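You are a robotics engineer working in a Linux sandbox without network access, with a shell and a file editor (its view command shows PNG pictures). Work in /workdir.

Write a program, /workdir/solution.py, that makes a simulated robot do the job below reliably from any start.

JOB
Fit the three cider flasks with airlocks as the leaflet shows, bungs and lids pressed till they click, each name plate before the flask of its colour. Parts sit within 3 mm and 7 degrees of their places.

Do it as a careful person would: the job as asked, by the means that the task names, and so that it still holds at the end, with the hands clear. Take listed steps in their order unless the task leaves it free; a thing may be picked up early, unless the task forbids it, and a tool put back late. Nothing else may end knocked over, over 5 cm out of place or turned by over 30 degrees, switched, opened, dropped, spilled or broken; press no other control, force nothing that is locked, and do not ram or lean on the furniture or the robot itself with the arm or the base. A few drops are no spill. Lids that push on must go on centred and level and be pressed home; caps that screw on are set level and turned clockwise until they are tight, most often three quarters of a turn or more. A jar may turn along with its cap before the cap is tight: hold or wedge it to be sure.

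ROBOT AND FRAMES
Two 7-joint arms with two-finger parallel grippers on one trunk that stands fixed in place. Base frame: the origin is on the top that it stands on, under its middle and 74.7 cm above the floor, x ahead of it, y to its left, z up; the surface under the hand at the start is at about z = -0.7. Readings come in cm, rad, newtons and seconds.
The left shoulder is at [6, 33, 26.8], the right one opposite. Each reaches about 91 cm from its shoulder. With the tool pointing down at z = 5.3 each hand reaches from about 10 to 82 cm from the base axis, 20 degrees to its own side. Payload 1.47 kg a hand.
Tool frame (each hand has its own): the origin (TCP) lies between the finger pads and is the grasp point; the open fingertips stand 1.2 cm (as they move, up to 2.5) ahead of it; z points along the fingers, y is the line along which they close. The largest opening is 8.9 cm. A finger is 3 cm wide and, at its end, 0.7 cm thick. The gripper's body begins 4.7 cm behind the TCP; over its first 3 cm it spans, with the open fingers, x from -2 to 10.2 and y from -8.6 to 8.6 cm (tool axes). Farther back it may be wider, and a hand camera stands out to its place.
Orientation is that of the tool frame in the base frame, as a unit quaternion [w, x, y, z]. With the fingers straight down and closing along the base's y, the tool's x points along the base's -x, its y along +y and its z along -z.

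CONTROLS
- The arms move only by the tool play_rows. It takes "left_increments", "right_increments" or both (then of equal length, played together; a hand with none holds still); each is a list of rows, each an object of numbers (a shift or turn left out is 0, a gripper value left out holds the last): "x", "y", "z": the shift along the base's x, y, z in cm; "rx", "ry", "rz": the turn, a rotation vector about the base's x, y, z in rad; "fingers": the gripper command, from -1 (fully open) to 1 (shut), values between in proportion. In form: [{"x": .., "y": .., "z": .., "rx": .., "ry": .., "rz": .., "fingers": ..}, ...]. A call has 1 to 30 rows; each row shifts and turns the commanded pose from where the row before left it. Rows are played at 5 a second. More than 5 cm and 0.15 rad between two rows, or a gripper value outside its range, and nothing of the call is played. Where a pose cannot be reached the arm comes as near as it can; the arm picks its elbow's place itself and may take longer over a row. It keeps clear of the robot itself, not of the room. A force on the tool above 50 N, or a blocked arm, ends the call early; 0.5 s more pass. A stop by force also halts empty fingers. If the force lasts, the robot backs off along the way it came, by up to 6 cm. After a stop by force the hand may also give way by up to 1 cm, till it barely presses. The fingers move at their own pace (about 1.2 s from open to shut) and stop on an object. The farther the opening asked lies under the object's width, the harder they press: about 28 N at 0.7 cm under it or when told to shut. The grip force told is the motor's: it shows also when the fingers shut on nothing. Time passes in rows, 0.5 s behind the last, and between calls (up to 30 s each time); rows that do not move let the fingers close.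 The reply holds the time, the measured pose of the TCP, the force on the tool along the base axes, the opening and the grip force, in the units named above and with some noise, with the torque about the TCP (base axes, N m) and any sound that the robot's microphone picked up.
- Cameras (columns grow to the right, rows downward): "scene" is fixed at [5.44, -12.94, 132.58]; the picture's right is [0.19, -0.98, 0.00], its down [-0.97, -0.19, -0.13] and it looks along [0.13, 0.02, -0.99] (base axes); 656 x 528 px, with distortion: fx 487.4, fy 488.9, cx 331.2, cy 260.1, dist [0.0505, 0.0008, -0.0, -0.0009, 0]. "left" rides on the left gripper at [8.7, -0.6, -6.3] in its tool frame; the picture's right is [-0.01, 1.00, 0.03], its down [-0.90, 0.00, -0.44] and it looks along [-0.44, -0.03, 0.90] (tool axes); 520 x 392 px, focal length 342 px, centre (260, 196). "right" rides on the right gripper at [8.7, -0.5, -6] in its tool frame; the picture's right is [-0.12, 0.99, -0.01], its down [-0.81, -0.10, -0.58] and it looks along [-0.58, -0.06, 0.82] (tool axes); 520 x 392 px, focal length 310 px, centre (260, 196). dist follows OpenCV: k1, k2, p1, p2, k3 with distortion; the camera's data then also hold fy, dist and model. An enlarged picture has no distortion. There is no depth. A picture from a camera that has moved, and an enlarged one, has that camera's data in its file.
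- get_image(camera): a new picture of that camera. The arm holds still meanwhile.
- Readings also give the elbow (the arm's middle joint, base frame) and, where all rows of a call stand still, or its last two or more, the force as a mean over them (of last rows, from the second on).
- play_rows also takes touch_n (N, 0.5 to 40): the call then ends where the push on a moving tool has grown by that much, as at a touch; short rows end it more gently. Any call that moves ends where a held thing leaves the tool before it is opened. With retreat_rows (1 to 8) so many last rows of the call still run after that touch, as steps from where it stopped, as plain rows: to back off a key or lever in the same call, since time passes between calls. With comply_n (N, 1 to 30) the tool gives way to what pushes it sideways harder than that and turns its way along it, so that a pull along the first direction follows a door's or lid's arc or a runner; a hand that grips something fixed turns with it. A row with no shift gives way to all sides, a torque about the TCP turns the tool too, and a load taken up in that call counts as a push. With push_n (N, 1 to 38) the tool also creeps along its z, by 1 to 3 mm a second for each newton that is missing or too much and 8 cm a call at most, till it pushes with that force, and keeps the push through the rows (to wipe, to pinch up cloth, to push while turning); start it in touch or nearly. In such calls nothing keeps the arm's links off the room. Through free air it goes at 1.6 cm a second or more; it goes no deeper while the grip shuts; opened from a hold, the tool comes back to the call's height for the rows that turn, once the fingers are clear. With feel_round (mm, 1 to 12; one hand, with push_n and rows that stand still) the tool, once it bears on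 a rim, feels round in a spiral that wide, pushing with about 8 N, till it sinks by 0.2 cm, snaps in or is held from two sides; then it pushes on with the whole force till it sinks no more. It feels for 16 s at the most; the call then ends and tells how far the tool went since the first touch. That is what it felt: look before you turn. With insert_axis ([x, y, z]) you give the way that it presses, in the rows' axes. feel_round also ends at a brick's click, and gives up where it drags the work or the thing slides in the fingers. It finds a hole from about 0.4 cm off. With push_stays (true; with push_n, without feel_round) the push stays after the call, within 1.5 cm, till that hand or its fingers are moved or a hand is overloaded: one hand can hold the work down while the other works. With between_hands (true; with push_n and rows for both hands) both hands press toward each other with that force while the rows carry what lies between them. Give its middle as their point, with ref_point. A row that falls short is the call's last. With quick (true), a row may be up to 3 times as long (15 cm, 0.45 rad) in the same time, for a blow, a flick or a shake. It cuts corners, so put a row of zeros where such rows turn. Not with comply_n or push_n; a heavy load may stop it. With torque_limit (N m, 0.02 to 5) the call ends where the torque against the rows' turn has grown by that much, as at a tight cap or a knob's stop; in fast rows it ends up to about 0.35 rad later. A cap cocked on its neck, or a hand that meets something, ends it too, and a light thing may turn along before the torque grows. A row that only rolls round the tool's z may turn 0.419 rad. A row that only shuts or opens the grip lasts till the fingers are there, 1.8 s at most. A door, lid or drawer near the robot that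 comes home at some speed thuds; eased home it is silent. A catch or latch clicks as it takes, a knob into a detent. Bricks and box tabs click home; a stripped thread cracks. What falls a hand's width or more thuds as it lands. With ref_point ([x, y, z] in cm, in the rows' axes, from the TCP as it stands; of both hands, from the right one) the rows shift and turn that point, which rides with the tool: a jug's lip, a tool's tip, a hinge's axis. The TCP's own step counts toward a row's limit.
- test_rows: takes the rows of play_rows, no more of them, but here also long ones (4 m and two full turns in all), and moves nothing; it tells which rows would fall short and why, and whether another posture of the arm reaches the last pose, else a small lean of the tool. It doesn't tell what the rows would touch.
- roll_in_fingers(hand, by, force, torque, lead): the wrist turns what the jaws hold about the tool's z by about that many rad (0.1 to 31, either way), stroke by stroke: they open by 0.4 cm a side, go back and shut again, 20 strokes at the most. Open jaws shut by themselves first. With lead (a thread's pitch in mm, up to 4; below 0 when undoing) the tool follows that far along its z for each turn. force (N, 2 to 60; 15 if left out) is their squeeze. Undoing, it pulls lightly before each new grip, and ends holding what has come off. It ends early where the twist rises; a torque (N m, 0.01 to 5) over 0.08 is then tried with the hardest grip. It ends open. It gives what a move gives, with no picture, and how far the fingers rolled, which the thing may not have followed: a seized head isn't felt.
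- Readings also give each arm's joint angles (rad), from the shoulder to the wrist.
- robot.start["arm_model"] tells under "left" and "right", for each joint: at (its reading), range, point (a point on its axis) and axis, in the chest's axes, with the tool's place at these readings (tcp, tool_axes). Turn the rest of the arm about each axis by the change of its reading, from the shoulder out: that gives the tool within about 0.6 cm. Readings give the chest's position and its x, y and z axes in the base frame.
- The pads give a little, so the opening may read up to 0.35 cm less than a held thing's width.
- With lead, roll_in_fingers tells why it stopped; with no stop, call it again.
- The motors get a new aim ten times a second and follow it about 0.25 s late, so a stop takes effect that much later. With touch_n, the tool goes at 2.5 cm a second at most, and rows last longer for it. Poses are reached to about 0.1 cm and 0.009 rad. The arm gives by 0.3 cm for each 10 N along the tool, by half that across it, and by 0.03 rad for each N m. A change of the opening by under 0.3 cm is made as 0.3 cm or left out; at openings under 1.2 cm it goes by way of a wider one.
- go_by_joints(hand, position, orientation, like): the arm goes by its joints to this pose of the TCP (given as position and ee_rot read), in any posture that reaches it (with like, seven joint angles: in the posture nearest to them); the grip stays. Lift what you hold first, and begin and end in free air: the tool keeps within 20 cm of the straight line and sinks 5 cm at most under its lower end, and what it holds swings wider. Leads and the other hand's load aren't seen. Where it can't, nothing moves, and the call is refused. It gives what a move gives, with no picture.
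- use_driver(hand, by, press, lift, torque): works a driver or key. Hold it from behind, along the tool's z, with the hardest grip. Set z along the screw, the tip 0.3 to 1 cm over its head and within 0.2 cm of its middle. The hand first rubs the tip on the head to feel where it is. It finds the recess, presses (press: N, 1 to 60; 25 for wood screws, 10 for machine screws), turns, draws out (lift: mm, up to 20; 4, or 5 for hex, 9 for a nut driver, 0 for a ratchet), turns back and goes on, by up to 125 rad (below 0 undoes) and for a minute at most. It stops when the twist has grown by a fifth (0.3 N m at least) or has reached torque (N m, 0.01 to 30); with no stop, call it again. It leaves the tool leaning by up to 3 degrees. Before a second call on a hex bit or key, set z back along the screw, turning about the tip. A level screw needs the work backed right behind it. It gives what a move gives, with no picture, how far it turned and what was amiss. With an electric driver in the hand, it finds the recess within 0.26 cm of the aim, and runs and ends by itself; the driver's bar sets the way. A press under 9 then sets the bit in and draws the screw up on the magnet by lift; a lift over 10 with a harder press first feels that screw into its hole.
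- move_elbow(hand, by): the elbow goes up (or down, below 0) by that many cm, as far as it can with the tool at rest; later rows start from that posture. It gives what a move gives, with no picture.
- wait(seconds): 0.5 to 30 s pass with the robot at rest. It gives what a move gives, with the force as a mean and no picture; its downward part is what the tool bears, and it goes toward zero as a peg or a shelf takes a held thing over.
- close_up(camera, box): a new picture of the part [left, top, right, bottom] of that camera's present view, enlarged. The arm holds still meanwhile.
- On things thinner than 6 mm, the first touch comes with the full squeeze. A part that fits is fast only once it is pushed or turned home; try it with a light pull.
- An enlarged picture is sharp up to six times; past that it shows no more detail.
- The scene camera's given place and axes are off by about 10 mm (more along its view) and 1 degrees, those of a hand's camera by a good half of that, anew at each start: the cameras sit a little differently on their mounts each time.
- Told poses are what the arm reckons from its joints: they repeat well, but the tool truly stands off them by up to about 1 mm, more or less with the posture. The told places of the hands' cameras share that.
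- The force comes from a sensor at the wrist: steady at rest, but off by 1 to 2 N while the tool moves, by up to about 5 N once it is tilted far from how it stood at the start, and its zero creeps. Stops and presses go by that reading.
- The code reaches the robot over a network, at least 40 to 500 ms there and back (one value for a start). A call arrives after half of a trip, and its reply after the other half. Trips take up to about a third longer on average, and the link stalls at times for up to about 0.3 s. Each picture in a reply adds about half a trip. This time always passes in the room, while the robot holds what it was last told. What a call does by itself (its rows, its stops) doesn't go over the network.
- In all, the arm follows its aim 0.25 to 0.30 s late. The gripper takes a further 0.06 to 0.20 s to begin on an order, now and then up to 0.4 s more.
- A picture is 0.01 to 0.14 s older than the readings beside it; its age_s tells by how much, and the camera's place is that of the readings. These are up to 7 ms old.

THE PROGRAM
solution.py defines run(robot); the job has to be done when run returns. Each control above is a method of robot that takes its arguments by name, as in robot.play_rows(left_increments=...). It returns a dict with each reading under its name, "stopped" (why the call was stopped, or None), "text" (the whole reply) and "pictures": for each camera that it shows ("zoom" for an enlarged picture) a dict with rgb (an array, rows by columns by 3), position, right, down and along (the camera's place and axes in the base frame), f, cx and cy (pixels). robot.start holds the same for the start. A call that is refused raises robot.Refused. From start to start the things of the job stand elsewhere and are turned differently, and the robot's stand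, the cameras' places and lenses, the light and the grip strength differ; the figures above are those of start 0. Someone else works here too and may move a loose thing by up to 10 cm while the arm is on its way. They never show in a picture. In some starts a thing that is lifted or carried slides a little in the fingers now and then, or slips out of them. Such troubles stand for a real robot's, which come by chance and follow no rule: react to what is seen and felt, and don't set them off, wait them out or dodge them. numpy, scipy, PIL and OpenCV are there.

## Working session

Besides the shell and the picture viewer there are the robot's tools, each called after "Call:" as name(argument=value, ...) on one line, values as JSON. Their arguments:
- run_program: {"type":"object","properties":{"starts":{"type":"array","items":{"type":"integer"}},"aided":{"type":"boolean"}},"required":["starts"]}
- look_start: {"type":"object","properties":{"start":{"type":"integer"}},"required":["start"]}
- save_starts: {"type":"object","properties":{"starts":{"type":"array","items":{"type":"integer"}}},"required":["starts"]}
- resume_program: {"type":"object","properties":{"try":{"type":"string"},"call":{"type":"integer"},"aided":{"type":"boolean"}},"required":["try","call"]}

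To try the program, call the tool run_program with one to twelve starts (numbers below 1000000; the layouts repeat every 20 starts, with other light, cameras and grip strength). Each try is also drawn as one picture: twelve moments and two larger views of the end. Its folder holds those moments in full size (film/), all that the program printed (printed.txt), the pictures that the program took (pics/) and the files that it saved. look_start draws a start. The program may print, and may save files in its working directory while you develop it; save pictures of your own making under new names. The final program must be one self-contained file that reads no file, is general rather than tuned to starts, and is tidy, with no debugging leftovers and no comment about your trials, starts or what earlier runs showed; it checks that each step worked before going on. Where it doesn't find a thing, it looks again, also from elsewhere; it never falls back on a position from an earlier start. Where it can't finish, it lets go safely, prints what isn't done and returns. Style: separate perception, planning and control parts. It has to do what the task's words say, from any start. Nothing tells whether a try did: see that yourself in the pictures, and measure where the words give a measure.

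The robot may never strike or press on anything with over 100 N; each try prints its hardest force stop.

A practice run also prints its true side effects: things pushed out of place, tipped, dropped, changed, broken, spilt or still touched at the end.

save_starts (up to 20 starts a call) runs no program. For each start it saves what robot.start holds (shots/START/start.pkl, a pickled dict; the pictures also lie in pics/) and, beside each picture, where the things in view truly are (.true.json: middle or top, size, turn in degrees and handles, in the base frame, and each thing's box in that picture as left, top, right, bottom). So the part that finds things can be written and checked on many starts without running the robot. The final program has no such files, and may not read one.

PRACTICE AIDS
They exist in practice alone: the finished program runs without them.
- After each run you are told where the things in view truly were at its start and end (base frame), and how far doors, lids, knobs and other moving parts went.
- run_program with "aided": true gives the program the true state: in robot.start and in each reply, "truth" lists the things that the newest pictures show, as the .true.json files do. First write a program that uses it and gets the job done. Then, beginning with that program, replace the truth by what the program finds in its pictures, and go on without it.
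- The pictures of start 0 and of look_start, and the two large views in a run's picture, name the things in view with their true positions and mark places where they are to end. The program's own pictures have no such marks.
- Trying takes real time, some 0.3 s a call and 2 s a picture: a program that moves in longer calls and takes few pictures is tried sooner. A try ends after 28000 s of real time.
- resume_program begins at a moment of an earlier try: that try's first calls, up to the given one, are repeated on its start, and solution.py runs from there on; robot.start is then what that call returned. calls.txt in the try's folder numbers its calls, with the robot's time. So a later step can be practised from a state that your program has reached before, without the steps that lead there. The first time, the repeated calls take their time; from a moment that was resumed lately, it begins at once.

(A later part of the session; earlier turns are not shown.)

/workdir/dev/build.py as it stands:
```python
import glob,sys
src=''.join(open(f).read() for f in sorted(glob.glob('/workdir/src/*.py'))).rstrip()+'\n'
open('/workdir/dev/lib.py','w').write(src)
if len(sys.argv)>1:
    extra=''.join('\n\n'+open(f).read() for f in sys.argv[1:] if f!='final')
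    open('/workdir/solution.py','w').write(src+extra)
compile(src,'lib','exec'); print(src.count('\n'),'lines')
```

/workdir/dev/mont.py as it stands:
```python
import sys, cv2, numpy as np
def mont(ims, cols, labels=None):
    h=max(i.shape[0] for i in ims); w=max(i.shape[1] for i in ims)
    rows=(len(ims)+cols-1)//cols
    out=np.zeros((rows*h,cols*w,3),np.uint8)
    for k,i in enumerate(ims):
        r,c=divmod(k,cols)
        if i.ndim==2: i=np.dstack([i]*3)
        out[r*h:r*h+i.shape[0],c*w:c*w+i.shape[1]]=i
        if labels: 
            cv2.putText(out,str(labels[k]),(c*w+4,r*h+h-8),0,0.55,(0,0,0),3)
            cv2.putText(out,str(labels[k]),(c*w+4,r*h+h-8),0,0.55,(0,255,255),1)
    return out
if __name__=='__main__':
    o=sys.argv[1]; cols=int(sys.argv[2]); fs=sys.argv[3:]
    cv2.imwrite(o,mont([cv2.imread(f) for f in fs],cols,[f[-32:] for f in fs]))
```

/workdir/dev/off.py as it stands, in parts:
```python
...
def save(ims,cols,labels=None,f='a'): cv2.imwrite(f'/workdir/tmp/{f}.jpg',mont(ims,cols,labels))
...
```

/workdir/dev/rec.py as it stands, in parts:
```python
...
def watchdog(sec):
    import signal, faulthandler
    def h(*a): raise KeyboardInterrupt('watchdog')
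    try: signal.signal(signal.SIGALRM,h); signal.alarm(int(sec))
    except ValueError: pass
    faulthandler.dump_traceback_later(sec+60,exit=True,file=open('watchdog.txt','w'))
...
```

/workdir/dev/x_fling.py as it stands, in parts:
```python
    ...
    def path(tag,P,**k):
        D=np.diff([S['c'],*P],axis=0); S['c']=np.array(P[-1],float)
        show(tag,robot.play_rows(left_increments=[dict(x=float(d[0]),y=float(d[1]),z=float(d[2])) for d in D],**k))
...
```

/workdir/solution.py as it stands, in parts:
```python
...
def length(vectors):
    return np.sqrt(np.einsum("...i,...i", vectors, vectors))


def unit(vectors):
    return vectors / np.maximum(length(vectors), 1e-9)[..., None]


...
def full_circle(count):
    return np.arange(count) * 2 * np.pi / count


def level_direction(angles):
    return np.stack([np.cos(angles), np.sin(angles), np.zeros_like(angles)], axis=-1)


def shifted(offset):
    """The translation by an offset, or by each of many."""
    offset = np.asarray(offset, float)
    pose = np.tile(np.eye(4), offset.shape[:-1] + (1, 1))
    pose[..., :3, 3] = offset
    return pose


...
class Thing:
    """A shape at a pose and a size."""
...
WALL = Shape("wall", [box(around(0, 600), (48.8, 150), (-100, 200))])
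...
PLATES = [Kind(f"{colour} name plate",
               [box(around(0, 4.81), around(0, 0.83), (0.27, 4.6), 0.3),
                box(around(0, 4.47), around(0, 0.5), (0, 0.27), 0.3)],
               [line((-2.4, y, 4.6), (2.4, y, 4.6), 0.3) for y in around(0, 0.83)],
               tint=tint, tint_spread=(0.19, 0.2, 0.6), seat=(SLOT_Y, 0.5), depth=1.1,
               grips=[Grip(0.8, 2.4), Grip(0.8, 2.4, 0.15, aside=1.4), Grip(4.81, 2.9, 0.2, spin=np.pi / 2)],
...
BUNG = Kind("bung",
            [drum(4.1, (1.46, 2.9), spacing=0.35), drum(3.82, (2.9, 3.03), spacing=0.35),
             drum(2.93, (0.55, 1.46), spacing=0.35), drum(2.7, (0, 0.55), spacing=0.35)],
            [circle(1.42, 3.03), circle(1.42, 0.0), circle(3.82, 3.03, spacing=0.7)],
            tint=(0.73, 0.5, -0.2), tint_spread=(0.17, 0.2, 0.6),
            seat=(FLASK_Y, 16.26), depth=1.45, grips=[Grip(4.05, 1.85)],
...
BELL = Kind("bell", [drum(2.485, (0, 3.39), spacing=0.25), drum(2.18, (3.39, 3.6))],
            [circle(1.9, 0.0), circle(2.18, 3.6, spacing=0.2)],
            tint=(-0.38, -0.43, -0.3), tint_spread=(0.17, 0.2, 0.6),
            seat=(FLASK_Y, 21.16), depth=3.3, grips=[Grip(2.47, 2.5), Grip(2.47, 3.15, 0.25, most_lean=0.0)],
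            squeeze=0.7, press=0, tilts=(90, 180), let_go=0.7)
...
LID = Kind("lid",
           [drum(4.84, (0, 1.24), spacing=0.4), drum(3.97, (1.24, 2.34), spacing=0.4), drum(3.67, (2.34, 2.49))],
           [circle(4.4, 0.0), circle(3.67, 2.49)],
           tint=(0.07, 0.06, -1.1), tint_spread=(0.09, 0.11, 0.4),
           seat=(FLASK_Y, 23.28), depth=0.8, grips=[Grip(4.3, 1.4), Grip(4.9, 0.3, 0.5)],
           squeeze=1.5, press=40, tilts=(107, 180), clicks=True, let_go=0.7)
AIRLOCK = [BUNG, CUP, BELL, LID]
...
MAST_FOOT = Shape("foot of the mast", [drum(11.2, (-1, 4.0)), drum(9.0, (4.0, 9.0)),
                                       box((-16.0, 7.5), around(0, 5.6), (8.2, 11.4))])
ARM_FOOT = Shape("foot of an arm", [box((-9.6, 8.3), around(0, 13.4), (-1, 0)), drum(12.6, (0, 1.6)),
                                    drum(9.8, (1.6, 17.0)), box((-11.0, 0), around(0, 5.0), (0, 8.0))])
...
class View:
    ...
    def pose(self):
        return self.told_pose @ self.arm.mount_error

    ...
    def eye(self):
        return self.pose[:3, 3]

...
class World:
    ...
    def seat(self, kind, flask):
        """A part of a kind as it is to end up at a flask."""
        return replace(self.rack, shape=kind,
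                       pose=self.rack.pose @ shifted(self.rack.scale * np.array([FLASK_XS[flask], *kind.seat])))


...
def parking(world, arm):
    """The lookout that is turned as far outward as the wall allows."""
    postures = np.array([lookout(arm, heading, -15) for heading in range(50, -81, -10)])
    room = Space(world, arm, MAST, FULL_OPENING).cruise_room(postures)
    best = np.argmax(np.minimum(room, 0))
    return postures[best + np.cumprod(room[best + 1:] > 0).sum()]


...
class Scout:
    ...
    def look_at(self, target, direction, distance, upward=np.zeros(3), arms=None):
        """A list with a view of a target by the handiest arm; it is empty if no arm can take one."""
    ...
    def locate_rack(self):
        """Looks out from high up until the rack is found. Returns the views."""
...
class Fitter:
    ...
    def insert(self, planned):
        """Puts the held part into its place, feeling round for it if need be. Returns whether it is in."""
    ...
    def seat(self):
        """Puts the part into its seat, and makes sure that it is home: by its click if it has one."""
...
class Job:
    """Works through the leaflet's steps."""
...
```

Call:
run_program(starts=[150,151,152,153,154,155,156,157,158,159])

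```text
start 150: the program ran to its end; ended at 826 s after 530 calls; force stops 0; side effects: none; picture: runs/065_start150/film.png
truly, at the start (base frame, cm): airlock cup middle [88.9, 5.3, 3.2], turned -41.0 degrees; airlock bell middle [57.0, -8.7, 1.3], turned -134.0 degrees; red name plate middle [10.0, 14.4, 2.3], turned 25.0 degrees; airlock cup middle [73.6, -17.3, 3.2], turned 134.0 degrees; airlock bell middle [44.4, 21.8, 1.3], turned -95.0 degrees; yellow name plate middle [16.6, 17.4, 2.3], turned 25.0 degrees; airlock cup middle [41.6, -9.9, 3.2], turned -149.0 degrees; airlock bell middle [74.9, 18.1, 1.3], turned 55.0 degrees; green name plate middle [3.4, 11.3, 2.3], turned 25.0 degrees; rubber bung middle [22.0, -7.6, 1.0], turned 101.0 degrees; airlock lid middle [10.7, -19.4, 0.7], turned -141.0 degrees; rubber bung middle [31.9, -8.3, 1.0], turned -108.0 degrees; airlock lid middle [51.1, -12.4, 0.7], turned -175.0 degrees; airlock lid middle [31.7, -17.5, 0.7], turned -158.0 degrees
truly, at the end (base frame, cm): airlock cup middle [33.7, 1.6, 18.7], turned 174.0 degrees; red name plate middle [45.3, 10.7, 2.2], turned 180.0 degrees; airlock cup middle [45.4, 1.5, 18.7], turned 163.0 degrees; airlock bell middle [22.1, 1.6, 20.9], turned -138.0 degrees; yellow name plate middle [33.8, 10.7, 2.2], turned 180.0 degrees; airlock cup middle [22.1, 1.6, 18.7], turned -135.0 degrees; green name plate middle [22.1, 10.8, 2.2], turned -1.0 degrees; rubber bung middle [45.3, 1.5, 16.1], turned 126.0 degrees; airlock lid middle [22.1, 1.6, 22.3], turned -121.0 degrees; rubber bung middle [33.7, 1.6, 16.1], turned -89.0 degrees; airlock lid middle [33.7, 1.6, 22.3], turned -144.0 degrees; rubber bung middle [22.0, 1.7, 16.1], turned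 48.0 degrees; airlock lid middle [45.4, 1.5, 22.3], turned -167.0 degrees
All three flasks are fitted.

start 151: the program ran to its end; ended at 773 s after 508 calls; force stops 0; side effects: none; picture: runs/065_start151/film.png
truly, at the start (base frame, cm): airlock cup middle [53.2, -15.1, 3.9], turned 123.0 degrees; airlock bell middle [84.6, 1.8, 1.8], turned 74.0 degrees; red name plate middle [16.7, 14.5, 2.9], turned -166.0 degrees; airlock cup middle [60.7, 13.4, 3.9], turned 34.0 degrees; airlock bell middle [75.2, -9.1, 1.8], turned -53.0 degrees; yellow name plate middle [1.3, 10.8, 2.9], turned -166.0 degrees; airlock cup middle [46.3, 9.6, 3.9], turned 37.0 degrees; airlock bell middle [78.5, -22.8, 1.8], turned 121.0 degrees; green name plate middle [9.0, 12.7, 2.9], turned 14.0 degrees; rubber bung middle [16.5, -13.9, 1.5], turned 59.0 degrees; airlock lid middle [43.5, -13.4, 1.2], turned -154.0 degrees; rubber bung middle [5.2, -17.6, 1.5], turned 146.0 degrees; airlock lid middle [38.8, -29.9, 1.2], turned -145.0 degrees; rubber bung middle [-15.9, 3.5, 1.5], turned -1.0 degrees; airlock lid middle [32.5, -13.3, 1.2], turned -84.0 degrees
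truly, at the end (base frame, cm): airlock cup middle [49.4, -3.5, 20.7], turned 135.0 degrees; airlock bell middle [36.7, -2.9, 23.1], turned -78.0 degrees; red name plate middle [49.7, 6.4, 2.8], turned 177.0 degrees; airlock cup middle [36.8, -2.9, 20.7], turned 1.0 degrees; yellow name plate middle [37.2, 6.9, 2.8], turned 177.0 degrees; airlock cup middle [24.1, -2.4, 20.7], turned 4.0 degrees; green name plate middle [24.6, 7.4, 2.8], turned -2.0 degrees; rubber bung middle [36.7, -3.0, 17.9], turned 86.0 degrees; airlock lid middle [36.8, -2.9, 24.7], turned -139.0 degrees; rubber bung middle [49.4, -3.5, 17.9], turned 83.0 degrees; airlock lid middle [49.4, -3.5, 24.7], turned -123.0 degrees; rubber bung middle [24.1, -2.4, 17.9], turned 86.0 degrees; airlock lid middle [24.1, -2.4, 24.7], turned -93.0 degrees
All three flasks are fitted.

start 152: the program ran to its end; ended at 938 s after 533 calls; force stops 0; side effects: none; picture: runs/065_start152/film.png
truly, at the start (base frame, cm): airlock cup middle [41.4, -7.6, 3.3], turned 140.0 degrees; airlock bell middle [25.7, 24.8, 1.3], turned 147.0 degrees; red name plate middle [28.7, -59.4, 2.4], turned 147.0 degrees; airlock cup middle [49.8, -7.6, 3.3], turned 55.0 degrees; yellow name plate middle [22.5, -55.4, 2.4], turned -33.0 degrees; airlock cup middle [32.6, 17.1, 3.3], turned -34.0 degrees; airlock bell middle [46.3, -37.0, 1.3], turned -133.0 degrees; green name plate middle [16.3, -51.4, 2.4], turned -33.0 degrees; rubber bung middle [55.2, -8.4, 1.0], turned -17.0 degrees; airlock lid middle [45.8, 11.1, 0.8], turned 86.0 degrees; rubber bung middle [62.4, -30.6, 1.0], turned 47.0 degrees; airlock lid middle [46.1, -52.9, 0.8], turned 116.0 degrees; rubber bung middle [38.2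, 10.5, 1.0], turned -127.0 degrees; airlock lid middle [42.1, -70.8, 0.8], turned 10.0 degrees; airlock rest middle [25.2, 7.8, 0.9], turned -62.0 degrees; leaflet middle [59.6, 20.5, 12.5], turned -79.0 degrees
truly, at the end (base frame, cm): airlock cup middle [30.8, -13.1, 19.0], turned 122.0 degrees; red name plate middle [21.7, -15.2, 2.3], turned 103.0 degrees; airlock cup middle [35.9, -36.2, 19.0], turned 142.0 degrees; airlock bell middle [30.7, -13.1, 21.3], turned 26.0 degrees; yellow name plate middle [24.3, -26.7, 2.3], turned 102.0 degrees; airlock cup middle [33.4, -24.7, 19.0], turned -77.0 degrees; green name plate middle [26.8, -38.2, 2.3], turned -77.0 degrees; rubber bung middle [30.8, -13.1, 16.4], turned -34.0 degrees; airlock lid middle [33.4, -24.7, 22.8], turned 53.0 degrees; rubber bung middle [35.9, -36.3, 16.4], turned 43.0 degrees; airlock lid middle [30.8, -13.1, 22.8], turned 176.0 degrees; rubber bung middle [33.3, -24.7, 16.4], turned -164.0 degrees; airlock lid middle [35.9, -36.2, 22.8], turned 51.0 degrees
Setback: the cup has left the fingers.
All three flasks are fitted.

start 153: the program ran to its end; ended at 905 s after 531 calls; force stops 0; side effects: none; picture: runs/065_start153/film.png
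truly, at the start (base frame, cm): airlock cup middle [36.1, 51.3, 3.8], turned 108.0 degrees; airlock bell middle [28.9, -30.7, 1.6], turned -175.0 degrees; airlock cup middle [51.7, 58.1, 3.8], turned 65.0 degrees; airlock bell middle [17.7, 68.7, 1.6], turned 80.0 degrees; yellow name plate middle [34.7, -26.1, 2.7], turned -84.0 degrees; airlock cup middle [47.7, 68.8, 3.8], turned -50.0 degrees; airlock bell middle [49.2, 26.3, 1.6], turned -25.0 degrees; rubber bung middle [49.8, 8.4, 1.3], turned -134.0 degrees; airlock lid middle [40.2, 59.0, 1.0], turned -90.0 degrees; rubber bung middle [47.6, -9.1, 1.3], turned -79.0 degrees; airlock lid middle [46.9, -23.3, 1.0], turned 109.0 degrees; rubber bung middle [41.0, 66.8, 1.3], turned 124.0 degrees; airlock lid middle [58.4, 42.6, 1.0], turned 172.0 degrees; airlock rest middle [27.8, 57.8, 1.2], turned -93.0 degrees; leaflet middle [64.8, 70.6, 12.2], turned -86.0 degrees; slotted block middle [33.9, -17.9, 0.5], turned -84.0 degrees
truly, at the end (base frame, cm): red name plate middle [22.8, 35.7, 2.6], turned 94.0 degrees; yellow name plate middle [23.8, 22.5, 2.6], turned 94.0 degrees; airlock lid middle [35.0, 10.2, 25.4], turned 141.0 degrees
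Setback: the bell has left the fingers.
Setback: the lid has left the fingers.
All three flasks are fitted.

start 154: the program ran to its end; ended at 747 s after 480 calls; force stops 0; side effects: none; picture: runs/065_start154/film.png
truly, at the start (base frame, cm): 
truly, at the end (base frame, cm): airlock cup middle [41.3, -38.8, 20.1], turned -125.0 degrees; red name plate middle [28.1, -15.2, 2.3], turned -82.0 degrees; airlock cup middle [39.6, -26.3, 20.1], turned -36.0 degrees; yellow name plate middle [29.8, -27.6, 2.3], turned 98.0 degrees; airlock cup middle [37.8, -13.9, 20.1], turned -82.0 degrees; airlock bell middle [37.8, -13.9, 22.5], turned 67.0 degrees; green name plate middle [31.6, -40.1, 2.3], turned -83.0 degrees; rubber bung middle [41.3, -38.8, 17.3], turned 41.0 degrees; airlock lid middle [39.6, -26.3, 24.1], turned -97.0 degrees; rubber bung middle [37.8, -13.9, 17.3], turned 48.0 degrees; airlock lid middle [37.8, -13.9, 24.1], turned -149.0 degrees; rubber bung middle [39.6, -26.3, 17.3], turned -152.0 degrees; airlock lid middle [41.3, -38.8, 24.1], turned 177.0 degrees
Setback: the bung has been moved.
All three flasks are fitted.

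start 155: the program ran to its end; ended at 873 s after 518 calls; force stops 0; side effects: none; picture: runs/065_start155/film.png
truly, at the start (base frame, cm): airlock cup middle [19.2, -10.1, 3.8], turned 145.0 degrees; airlock bell middle [36.0, 8.8, 1.6], turned -92.0 degrees; red name plate middle [17.1, -46.1, 2.8], turned 120.0 degrees; airlock cup middle [35.6, 19.7, 3.8], turned -5.0 degrees; airlock bell middle [52.5, -8.9, 1.6], turned 129.0 degrees; yellow name plate middle [21.2, -53.2, 2.8], turned -58.0 degrees; airlock cup middle [14.5, 5.8, 3.8], turned -65.0 degrees; airlock bell middle [40.6, -55.6, 1.6], turned -156.0 degrees; green name plate middle [25.3, -60.2, 2.8], turned -60.0 degrees; rubber bung middle [44.3, 5.5, 1.3], turned -124.0 degrees; airlock lid middle [43.4, -3.1, 1.0], turned -157.0 degrees; rubber bung middle [44.8, -16.1, 1.3], turned 110.0 degrees; airlock lid middle [33.9, -76.3, 1.0], turned -97.0 degrees; rubber bung middle [60.0, -36.2, 1.3], turned -74.0 degrees; airlock lid middle [49.2, -27.3, 1.0], turned 152.0 degrees; airlock rest middle [23.7, 9.5, 1.2], turned -94.0 degrees
truly, at the end (base frame, cm): airlock cup middle [36.8, -39.7, 21.2], turned 77.0 degrees; airlock bell middle [35.2, -26.6, 23.7], turned -128.0 degrees; red name plate middle [23.5, -14.9, 2.7], turned 97.0 degrees; airlock cup middle [35.2, -26.7, 21.2], turned -58.0 degrees; airlock bell middle [33.5, -13.7, 23.7], turned 134.0 degrees; yellow name plate middle [25.1, -27.9, 2.7], turned 97.0 degrees; airlock cup middle [33.7, -13.7, 21.2], turned -103.0 degrees; green name plate middle [26.6, -40.9, 2.7], turned -83.0 degrees; rubber bung middle [35.2, -26.7, 18.3], turned -162.0 degrees; airlock lid middle [35.2, -26.7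, 25.4], turned 156.0 degrees; rubber bung middle [33.7, -13.7, 18.3], turned 104.0 degrees; airlock lid middle [36.8, -39.7, 25.4], turned -47.0 degrees; rubber bung middle [36.8, -39.7, 18.3], turned -81.0 degrees; airlock lid middle [33.7, -13.7, 25.4], turned 171.0 degrees
All three flasks are fitted.

start 156: the program ran to its end; ended at 970 s after 525 calls; force stops 0; side effects: none; picture: runs/065_start156/film.png
truly, at the start (base frame, cm): airlock cup middle [32.1, -15.1, 3.2], turned -67.0 degrees; airlock bell middle [36.4, -70.9, 1.1], turned -3.0 degrees; red name plate middle [8.8, -77.1, 2.2], turned 82.0 degrees; airlock cup middle [28.3, -1.9, 3.2], turned 169.0 degrees; airlock bell middle [13.1, 4.3, 1.1], turned 96.0 degrees; yellow name plate middle [10.5, -61.5, 2.2], turned 84.0 degrees; airlock cup middle [6.7, 9.2, 3.2], turned -170.0 degrees; airlock bell middle [32.3, -5.4, 1.1], turned -132.0 degrees; green name plate middle [9.7, -69.3, 2.2], turned 84.0 degrees; rubber bung middle [3.8, -60.2, 0.8], turned -51.0 degrees; airlock lid middle [42.1, 5.2, 0.5], turned -54.0 degrees; rubber bung middle [36.3, -0.5, 0.8], turned -143.0 degrees; airlock lid middle [38.4, -36.8, 0.5], turned -177.0 degrees; rubber bung middle [17.6, -63.7, 0.8], turned -102.0 degrees; airlock lid middle [31.2, -52.9, 0.5], turned -134.0 degrees; leaflet middle [58.2, -7.5, 12.4], turned -95.0 degrees
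truly, at the end (base frame, cm): airlock cup middle [18.4, -46.6, 19.8], turned -153.0 degrees; red name plate middle [13.6, -20.1, 2.1], turned -101.0 degrees; airlock cup middle [23.3, -22.0, 19.8], turned -141.0 degrees; yellow name plate middle [10.6, -61.5, 2.2], turned 84.0 degrees; airlock cup middle [20.8, -34.3, 19.8], turned 136.0 degrees; green name plate middle [8.8, -44.7, 2.1], turned 79.0 degrees; rubber bung middle [23.2, -22.0, 17.0], turned 89.0 degrees; airlock lid middle [20.8, -34.3, 23.8], turned 163.0 degrees; rubber bung middle [20.8, -34.3, 17.0], turned 162.0 degrees; airlock lid middle [23.3, -22.0, 23.8], turned 171.0 degrees; rubber bung middle [18.4, -46.6, 17.0], turned -93.0 degrees; airlock lid middle [18.4, -46.6, 23.8], turned -147.0 degrees
Not done: the name plate of the middle flask.

start 157: the program ran to its end; ended at 851 s after 507 calls; force stops 0; side effects: none; picture: runs/065_start157/film.png
truly, at the start (base frame, cm): airlock cup middle [9.9, -9.5, 2.9], turned -121.0 degrees; airlock bell middle [61.8, -26.9, 0.9], turned 48.0 degrees; red name plate middle [33.8, -59.5, 1.9], turned -86.0 degrees; airlock cup middle [11.9, 13.2, 2.9], turned 89.0 degrees; airlock bell middle [16.3, 6.8, 0.9], turned 24.0 degrees; yellow name plate middle [34.1, -67.1, 1.9], turned -88.0 degrees; airlock cup middle [17.5, -23.7, 2.9], turned 122.0 degrees; airlock bell middle [49.9, -26.9, 0.9], turned 129.0 degrees; green name plate middle [33.5, -51.9, 1.9], turned 92.0 degrees; rubber bung middle [40.4, 7.0, 0.6], turned 19.0 degrees; airlock lid middle [45.2, -3.2, 0.3], turned 54.0 degrees; rubber bung middle [49.9, -48.8, 0.6], turned -123.0 degrees; airlock lid middle [21.2, -44.7, 0.3], turned -92.0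 degrees; rubber bung middle [46.4, 17.1, 0.6], turned 149.0 degrees; airlock lid middle [62.1, -36.5, 0.3], turned 127.0 degrees; airlock rest middle [27.0, 12.6, 1.8], turned -83.0 degrees
truly, at the end (base frame, cm): airlock cup middle [32.5, -7.5, 19.2], turned -97.0 degrees; red name plate middle [23.1, -9.1, 1.8], turned -80.0 degrees; airlock cup middle [34.5, -19.6, 19.2], turned 38.0 degrees; airlock bell middle [34.6, -19.6, 21.5], turned 32.0 degrees; yellow name plate middle [25.1, -21.2, 1.8], turned 99.0 degrees; airlock cup middle [36.6, -31.6, 19.2], turned 131.0 degrees; airlock bell middle [32.5, -7.6, 21.5], turned 165.0 degrees; green name plate middle [27.1, -33.3, 1.8], turned 100.0 degrees; rubber bung middle [32.5, -7.5, 16.4], turned 58.0 degrees; airlock lid middle [34.5, -19.6, 23.0], turned 40.0 degrees; rubber bung middle [36.6, -31.6, 16.4], turned -99.0 degrees; airlock lid middle [36.6, -31.6, 23.0], turned -39.0 degrees; rubber bung middle [34.5, -19.6, 16.4], turned 115.0 degrees; airlock lid middle [32.5, -7.5, 23.0], turned -176.0 degrees
Setback: the bung has left the fingers.
All three flasks are fitted.

start 158: the program ran to its end; ended at 821 s after 492 calls; force stops 0; side effects: none; picture: runs/065_start158/film.png
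truly, at the start (base frame, cm): airlock cup middle [47.9, -5.1, 3.4], turned 129.0 degrees; airlock bell middle [16.4, -6.4, 1.4], turned -132.0 degrees; red name plate middle [41.3, -63.6, 2.5], turned 138.0 degrees; airlock cup middle [37.8, 8.0, 3.4], turned -32.0 degrees; airlock bell middle [35.3, 21.1, 1.4], turned 87.0 degrees; yellow name plate middle [30.1, -53.5, 2.5], turned 138.0 degrees; airlock cup middle [49.1, 19.3, 3.4], turned -162.0 degrees; green name plate middle [35.7, -58.5, 2.5], turned 139.0 degrees; rubber bung middle [51.5, -29.7, 1.1], turned -31.0 degrees; airlock lid middle [43.2, 16.1, 0.8], turned 80.0 degrees; rubber bung middle [58.1, -41.7, 1.1], turned -13.0 degrees; airlock lid middle [57.1, -53.3, 0.8], turned -111.0 degrees; rubber bung middle [49.7, -73.7, 1.1], turned 63.0 degrees; airlock lid middle [54.5, -7.9, 0.8], turned 29.0 degrees; airlock rest middle [28.9, 11.5, 1.0], turned -82.0 degrees; leaflet middle [66.1, 19.9, 12.6], turned -84.0 degrees
truly, at the end (base frame, cm): airlock cup middle [39.7, -34.5, 19.5], turned 92.0 degrees; red name plate middle [27.0, -11.9, 2.4], turned -82.0 degrees; airlock cup middle [36.4, -10.6, 19.5], turned -53.0 degrees; yellow name plate middle [28.7, -23.9, 2.4], turned 98.0 degrees; airlock cup middle [38.1, -22.6, 19.5], turned 161.0 degrees; airlock bell middle [36.4, -10.5, 21.8], turned -83.0 degrees; green name plate middle [30.3, -35.9, 2.4], turned -82.0 degrees; rubber bung middle [38.1, -22.6, 16.8], turned -26.0 degrees; airlock lid middle [38.1, -22.6, 23.3], turned 43.0 degrees; rubber bung middle [36.4, -10.6, 16.8], turned 40.0 degrees; airlock lid middle [39.7, -34.5, 23.3], turned -89.0 degrees; rubber bung middle [39.7, -34.6, 16.8], turned 101.0 degrees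; airlock lid middle [36.4, -10.6, 23.3], turned 8.0 degrees
All three flasks are fitted.

start 159: the program ran to its end; ended at 850 s after 503 calls; force stops 0; side effects: none; picture: runs/065_start159/film.png
truly, at the start (base frame, cm): airlock cup middle [27.3, -11.2, 3.4], turned -100.0 degrees; airlock bell middle [45.3, -9.4, 1.0], turned 172.0 degrees; red name plate middle [8.8, -66.6, 2.1], turned 73.0 degrees; airlock cup middle [12.0, -17.4, 3.1], turned 165.0 degrees; airlock bell middle [34.8, -52.7, 1.0], turned 152.0 degrees; yellow name plate middle [6.5, -74.1, 2.1], turned -107.0 degrees; airlock cup middle [46.0, -2.4, 3.1], turned -44.0 degrees; airlock bell middle [37.1, 21.3, 1.0], turned -94.0 degrees; green name plate middle [11.0, -59.1, 2.1], turned -107.0 degrees; rubber bung middle [40.4, 7.4, 0.7], turned 155.0 degrees; airlock lid middle [48.5, 5.4, 0.4], turned -23.0 degrees; rubber bung middle [40.8, -26.4, 0.7], turned -28.0 degrees; airlock lid middle [48.8, -35.1, 0.4], turned 147.0 degrees; rubber bung middle [28.1, -63.8, 0.7], turned 160.0 degrees; airlock lid middle [16.9, -74.6, 0.4], turned -32.0 degrees; slotted block middle [8.8, -66.6, 0.0], turned -107.0 degrees
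truly, at the end (base frame, cm): airlock cup middle [32.2, -20.5, 19.9], turned -172.0 degrees; airlock bell middle [32.3, -20.5, 22.3], turned 161.0 degrees; red name plate middle [22.5, -18.9, 2.0], turned -99.0 degrees; airlock cup middle [28.1, -45.5, 19.9], turned 95.0 degrees; yellow name plate middle [20.4, -31.3, 2.0], turned 80.0 degrees; airlock cup middle [30.2, -33.0, 19.9], turned -68.0 degrees; green name plate middle [18.3, -43.7, 2.0], turned -100.0 degrees; rubber bung middle [30.1, -33.0, 17.1], turned -115.0 degrees; airlock lid middle [30.2, -33.0, 23.9], turned -60.0 degrees; rubber bung middle [32.2, -20.6, 17.1], turned -33.0 degrees; airlock lid middle [32.2, -20.5, 23.9], turned -175.0 degrees; rubber bung middle [28.1, -45.4, 17.1], turned 178.0 degrees; airlock lid middle [28.1, -45.5, 23.9], turned 20.0 degrees
All three flasks are fitted.
```

View /workdir/runs/065_start153/film.png

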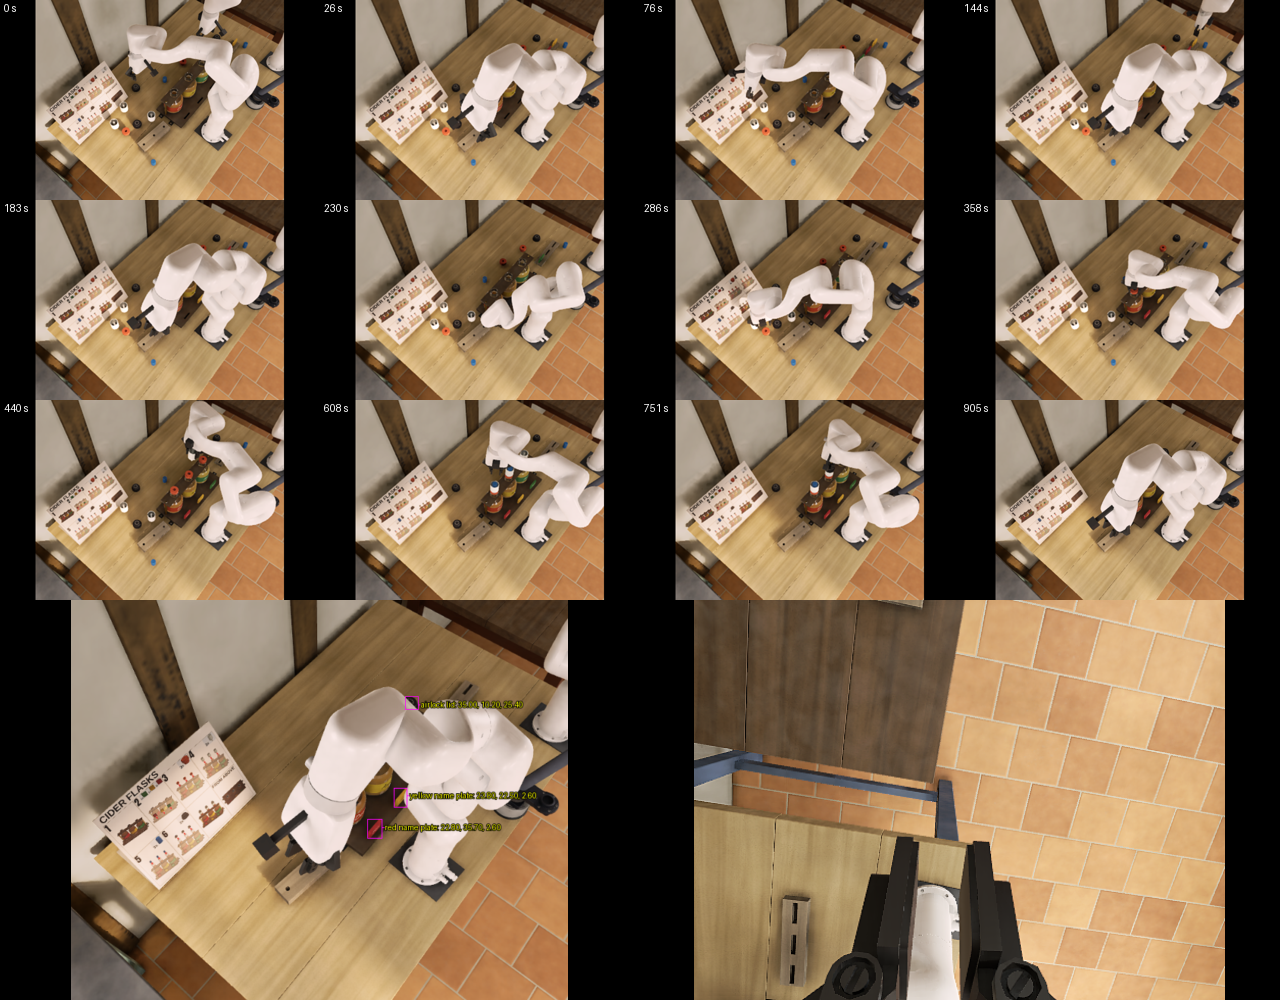

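View /workdir/runs/065_start156/film.png

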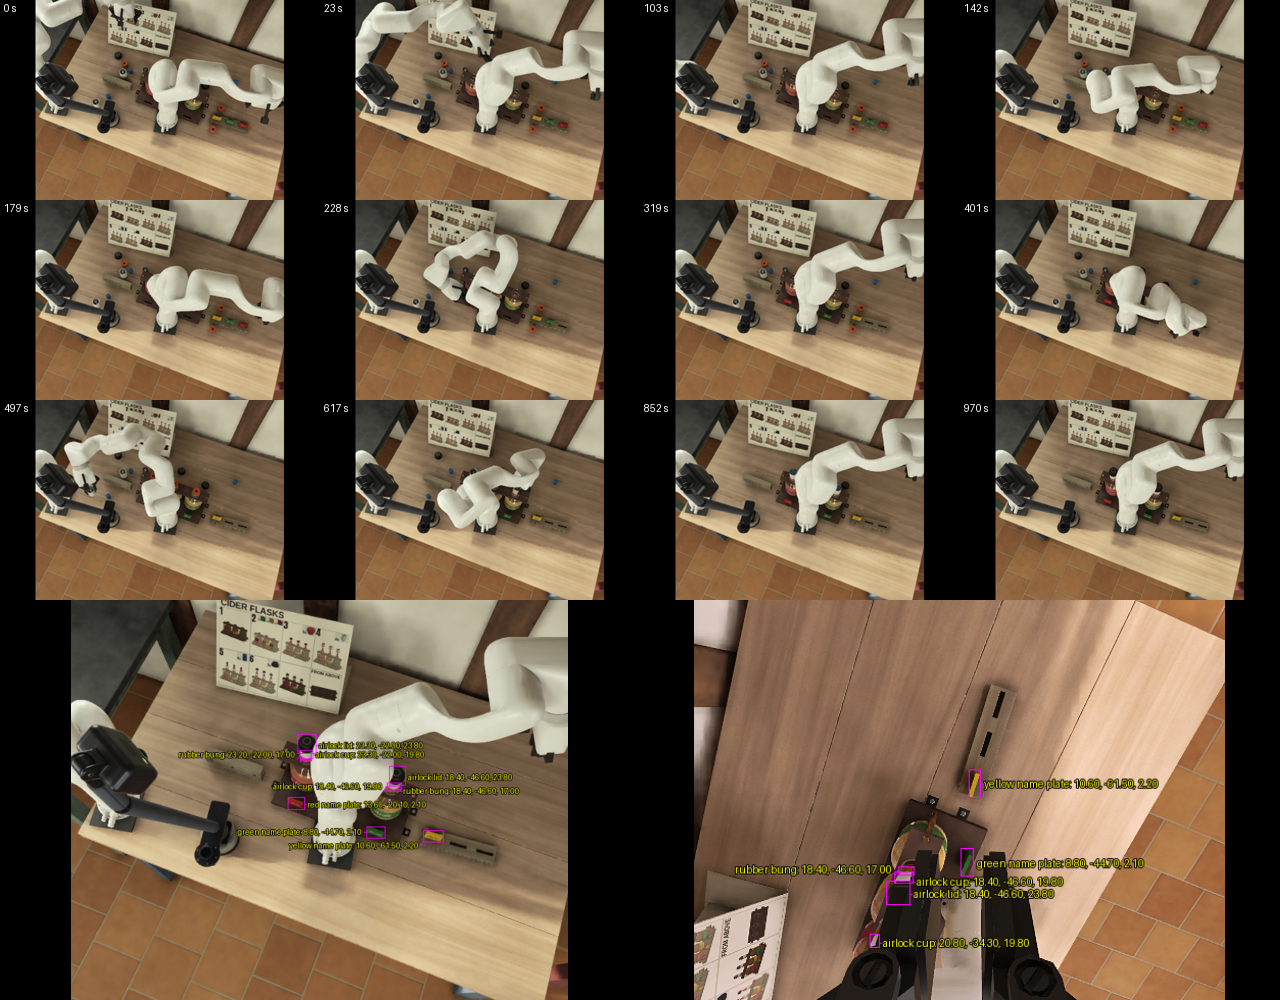

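```bash
cd /workdir; ls runs/065_start153 runs/065_start153/film; ls runs/065_start153/pics | tail -8; tail -5 runs/065_start153/calls.txt | cut -c1-250
```

```text
runs/065_start153:
calls.txt
film
film.png
pics
printed.txt
solution.py

runs/065_start153/film:
00_0s.png
01_26s.png
02_76s.png
03_144s.png
04_183s.png
05_230s.png
06_286s.png
07_358s.png
08_440s.png
09_608s.png
10_751s.png
11_905s.png
538_right.json
538_right.png
545_right.json
545_right.png
547_right.json
547_right.png
557_right.json
557_right.png
526 897.7 s play_rows
527 899.1 s play_rows
528 900.0 s play_rows
529 902.4 s go_by_joints
530 905.4 s go_by_joints
```

```bash
cd /workdir; cat > dev/x_check.py <<'EOF'
def run(robot):
    import sys; sys.path.insert(0,'/workdir/dev')
    from rec import watchdog
    watchdog(900)
    seen={}
    get=robot.get_image
    class P:
        def __getattr__(s,n): return getattr(robot,n)
        def get_image(s,**k):
            r=get(**k)
            for t in r.get('truth') or []:
                if 'centre' in t or 'middle' in t:
                    c=t.get('centre',t.get('middle')); seen[t['name'],round(c[0]/3),round(c[1]/3)]=(t['name'],np.array(c),t.get('tilt'),t.get('yaw'))
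            return r
    job=Job(P()); w=job.world; sc=job.scout
    w.fixtures=[Thing(ARM_FOOT,shifted(a.shoulder*(1,1,0))) for a in sc.arms]+[Thing(MAST_FOOT,np.eye(4))]
    sc.locate_rack(); w.fixtures.append(Thing(WALL,w.rack.pose))
    for a in sc.arms: a.parking=parking(w,a)
    for f in range(3):
        for k in AIRLOCK: w.fitted[k,f]=w.seat(k,f)
    def has(word,f): return [v for v in seen.values() if word in v[0] and length((v[1]-w.seat(PLATES[0] if word=='plate' else BELL,f).middle)[:2])<5]
    front=-w.rack.pose[:3,1]
    for f in range(3):
        for d in [Z]+list(Z+0.25*level_direction(full_circle(4))):
            if not has('bell',f): sc.look_at(w.seat(LID,f).middle,unit(d),32)
        for d in (Z+0.6*front,Z-0.9*front,Z+0.9*(f-1.01)*w.rack.pose[:3,0]):
            if not all(has(x,f) for x in ('plate','bung','cup','lid')): sc.look_at(w.seat(BUNG,f).middle,unit(d),42)
    for f in range(3):
        b=has('bung',f); b=b[0][1] if b else np.zeros(3)
        print(f,'bung',b,*[f"{x} {(v[1]-b).round(1)}/{v[2]}" for x in ('cup','bell','lid') for v in has(x,f)[:1]],*[f"{v[0]} {v[1]}/{v[2]} {v[3]}" for v in has('plate',f)[:1]])
EOF
python dev/build.py dev/x_check.py; for n in 150 151 152 153 154 155 157 158 159; do echo $n $(tail -1 runs/065_start$n/calls.txt); done; head -3 runs/065_start153/calls.txt
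```

```text
2625 lines
150 529 826.2 s go_by_joints
151 508 773.4 s go_by_joints
152 533 937.5 s go_by_joints
153 530 905.4 s go_by_joints
154 480 746.7 s go_by_joints
155 516 872.6 s go_by_joints
157 507 850.7 s go_by_joints
158 492 820.6 s go_by_joints
159 503 850.1 s go_by_joints
1 3.8 s go_by_joints
2 4.0 s get_image
3 7.5 s go_by_joints
```

Call:
resume_program(try="065_start153", call=530, aided=true)

```text
start 153: the program crashed; ended at 897 s after 0 calls; force stops 0; side effects: tf lid is still touched; picture: runs/066_start153/film.png
truly, at the start (base frame, cm): airlock cup middle [36.1, 51.3, 3.8], turned 108.0 degrees; airlock bell middle [28.9, -30.7, 1.6], turned -175.0 degrees; airlock cup middle [51.7, 58.1, 3.8], turned 65.0 degrees; airlock bell middle [17.7, 68.7, 1.6], turned 80.0 degrees; yellow name plate middle [34.7, -26.1, 2.7], turned -84.0 degrees; airlock cup middle [47.7, 68.8, 3.8], turned -50.0 degrees; airlock bell middle [49.2, 26.3, 1.6], turned -25.0 degrees; rubber bung middle [49.8, 8.4, 1.3], turned -134.0 degrees; airlock lid middle [40.2, 59.0, 1.0], turned -90.0 degrees; rubber bung middle [47.6, -9.1, 1.3], turned -79.0 degrees; airlock lid middle [46.9, -23.3, 1.0], turned 109.0 degrees; rubber bung middle [41.0, 66.8, 1.3], turned 124.0 degrees; airlock lid middle [58.4, 42.6, 1.0], turned 172.0 degrees; airlock rest middle [27.8, 57.8, 1.2], turned -93.0 degrees; leaflet middle [64.8, 70.6, 12.2], turned -86.0 degrees; slotted block middle [33.9, -17.9, 0.5], turned -84.0 degrees
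truly, at the end (base frame, cm): airlock cup middle [35.0, 10.1, 21.3], turned 43.0 degrees; airlock bell middle [14.6, -41.6, 1.0], turned 64.0 degrees; red name plate middle [22.8, 35.6, 2.6], turned 94.0 degrees; airlock cup middle [33.1, 36.4, 21.3], turned 40.0 degrees; yellow name plate middle [23.8, 22.5, 2.6], turned 94.0 degrees; airlock cup middle [34.1, 23.2, 21.3], turned -105.0 degrees; airlock bell middle [33.1, 36.4, 23.8], turned -8.0 degrees; airlock lid middle [34.1, 23.2, 25.4], turned -143.0 degrees; airlock lid middle [13.2, 72.9, 60.2], turned 127.0 degrees; rubber bung middle [34.1, 23.3, 18.3], turned 64.0 degrees; airlock lid middle [33.1, 36.4, 25.4], turned 162.0 degrees
Traceback (most recent call last):
  File "solution.py", line 2642, in run
    job=Job(P()); w=job.world; sc=job.scout
  File "solution.py", line 2547, in __init__
    self.driver = Driver(robot, self.world)
                  ~~~~~~^^^^^^^^^^^^^^^^^^^
  File "solution.py", line 2006, in __init__
    self.arms = [Arm(side, robot.start) for side in ("left", "right")]
                 ~~~^^^^^^^^^^^^^^^^^^^
  File "solution.py", line 512, in __init__
    self.mount = inverse(self.tool) @ camera_pose(start["pictures"][side])
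                                                  ~~~~~~~~~~~~~~~~~^^^^^^
KeyError: 'left'
```

```bash
cd /workdir; cp tmp/final_065.py solution.py; cmp solution.py runs/065_start153/solution.py && echo same; ls runs/065_start153/pics/*.png | sed 's/.*\///' | tr '\n' ' '; cat runs/065_start153/pics/557_right.json; cd dev; cat > t1.py <<'EOF'
from off import *
fs=sorted(glob.glob('/workdir/runs/065_start153/pics/*.png'))[-30:]
save([cv2.resize(cv2.imread(f),None,fx=.55,fy=.55,interpolation=cv2.INTER_AREA) for f in fs],6,[f.split('/')[-1][:5] for f in fs])
EOF
python t1.py
```

```text
same
000_left.png 000_right.png 000_scene.png 002_left.png 005_right.png 009_right.png 012_right.png 014_right.png 016_right.png 023_left.png 025_left.png 027_left.png 031_left.png 034_left.png 038_right.png 058_right.png 060_right.png 072_right.png 081_right.png 091_left.png 093_left.png 112_left.png 122_left.png 129_left.png 131_left.png 142_left.png 151_left.png 158_left.png 160_left.png 171_left.png 189_left.png 191_left.png 202_left.png 221_left.png 223_left.png 233_left.png 254_left.png 256_left.png 267_left.png 276_left.png 281_left.png 284_left.png 294_left.png 304_left.png 309_left.png 311_left.png 322_left.png 330_left.png 336_left.png 339_left.png 349_left.png 358_left.png 364_left.png 366_left.png 376_left.png 387_left.png 393_left.png 395_left.png 409_right.png 411_right.png 418_left.png 420_left.png 433_left.png 444_left.png 451_left.png 453_left.png 463_left.png 485_left.png 487_left.png 497_left.png 520_left.png 522_left.png 536_right.png 538_right.png 545_right.png 547_right.png 557_right.png {"position": [40.94, 17.17, 36.5], "right": [0.81, -0.5863, 0.0142], "down": [-0.48, -0.6488, 0.5904], "along": [-0.3369, -0.485, -0.807], "f": 354.4, "cx": 260.0, "cy": 196.0, "age_s":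 0.042}
```

View /workdir/tmp/a.jpg

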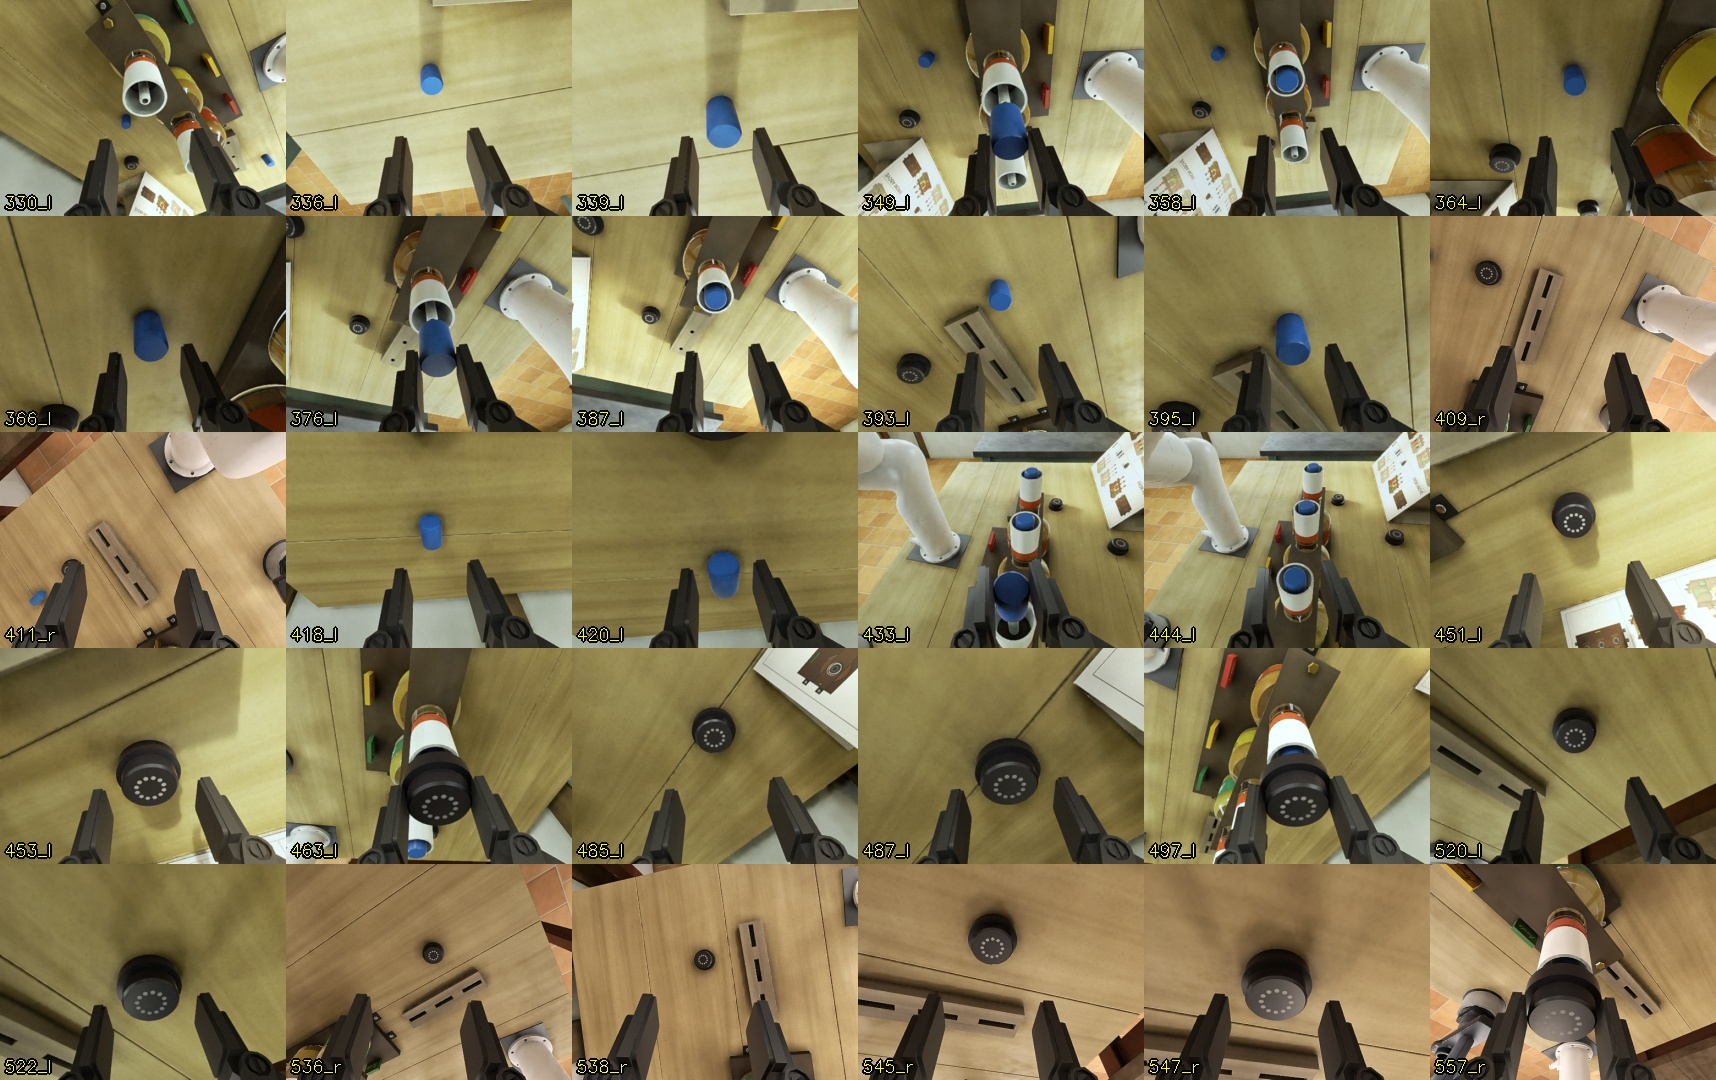

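```bash
cd /workdir; cmp solution.py runs/065_start159/solution.py && echo "identical to the tested program"; python -m py_compile solution.py && echo compiles; grep -n -i -E "truth|aided|watchdog|/workdir|pickle|todo|debug|trial|start [0-9]|run [0-9]|layout" solution.py; grep -c "print(" solution.py
```

```text
identical to the tested program
compiles
3
```

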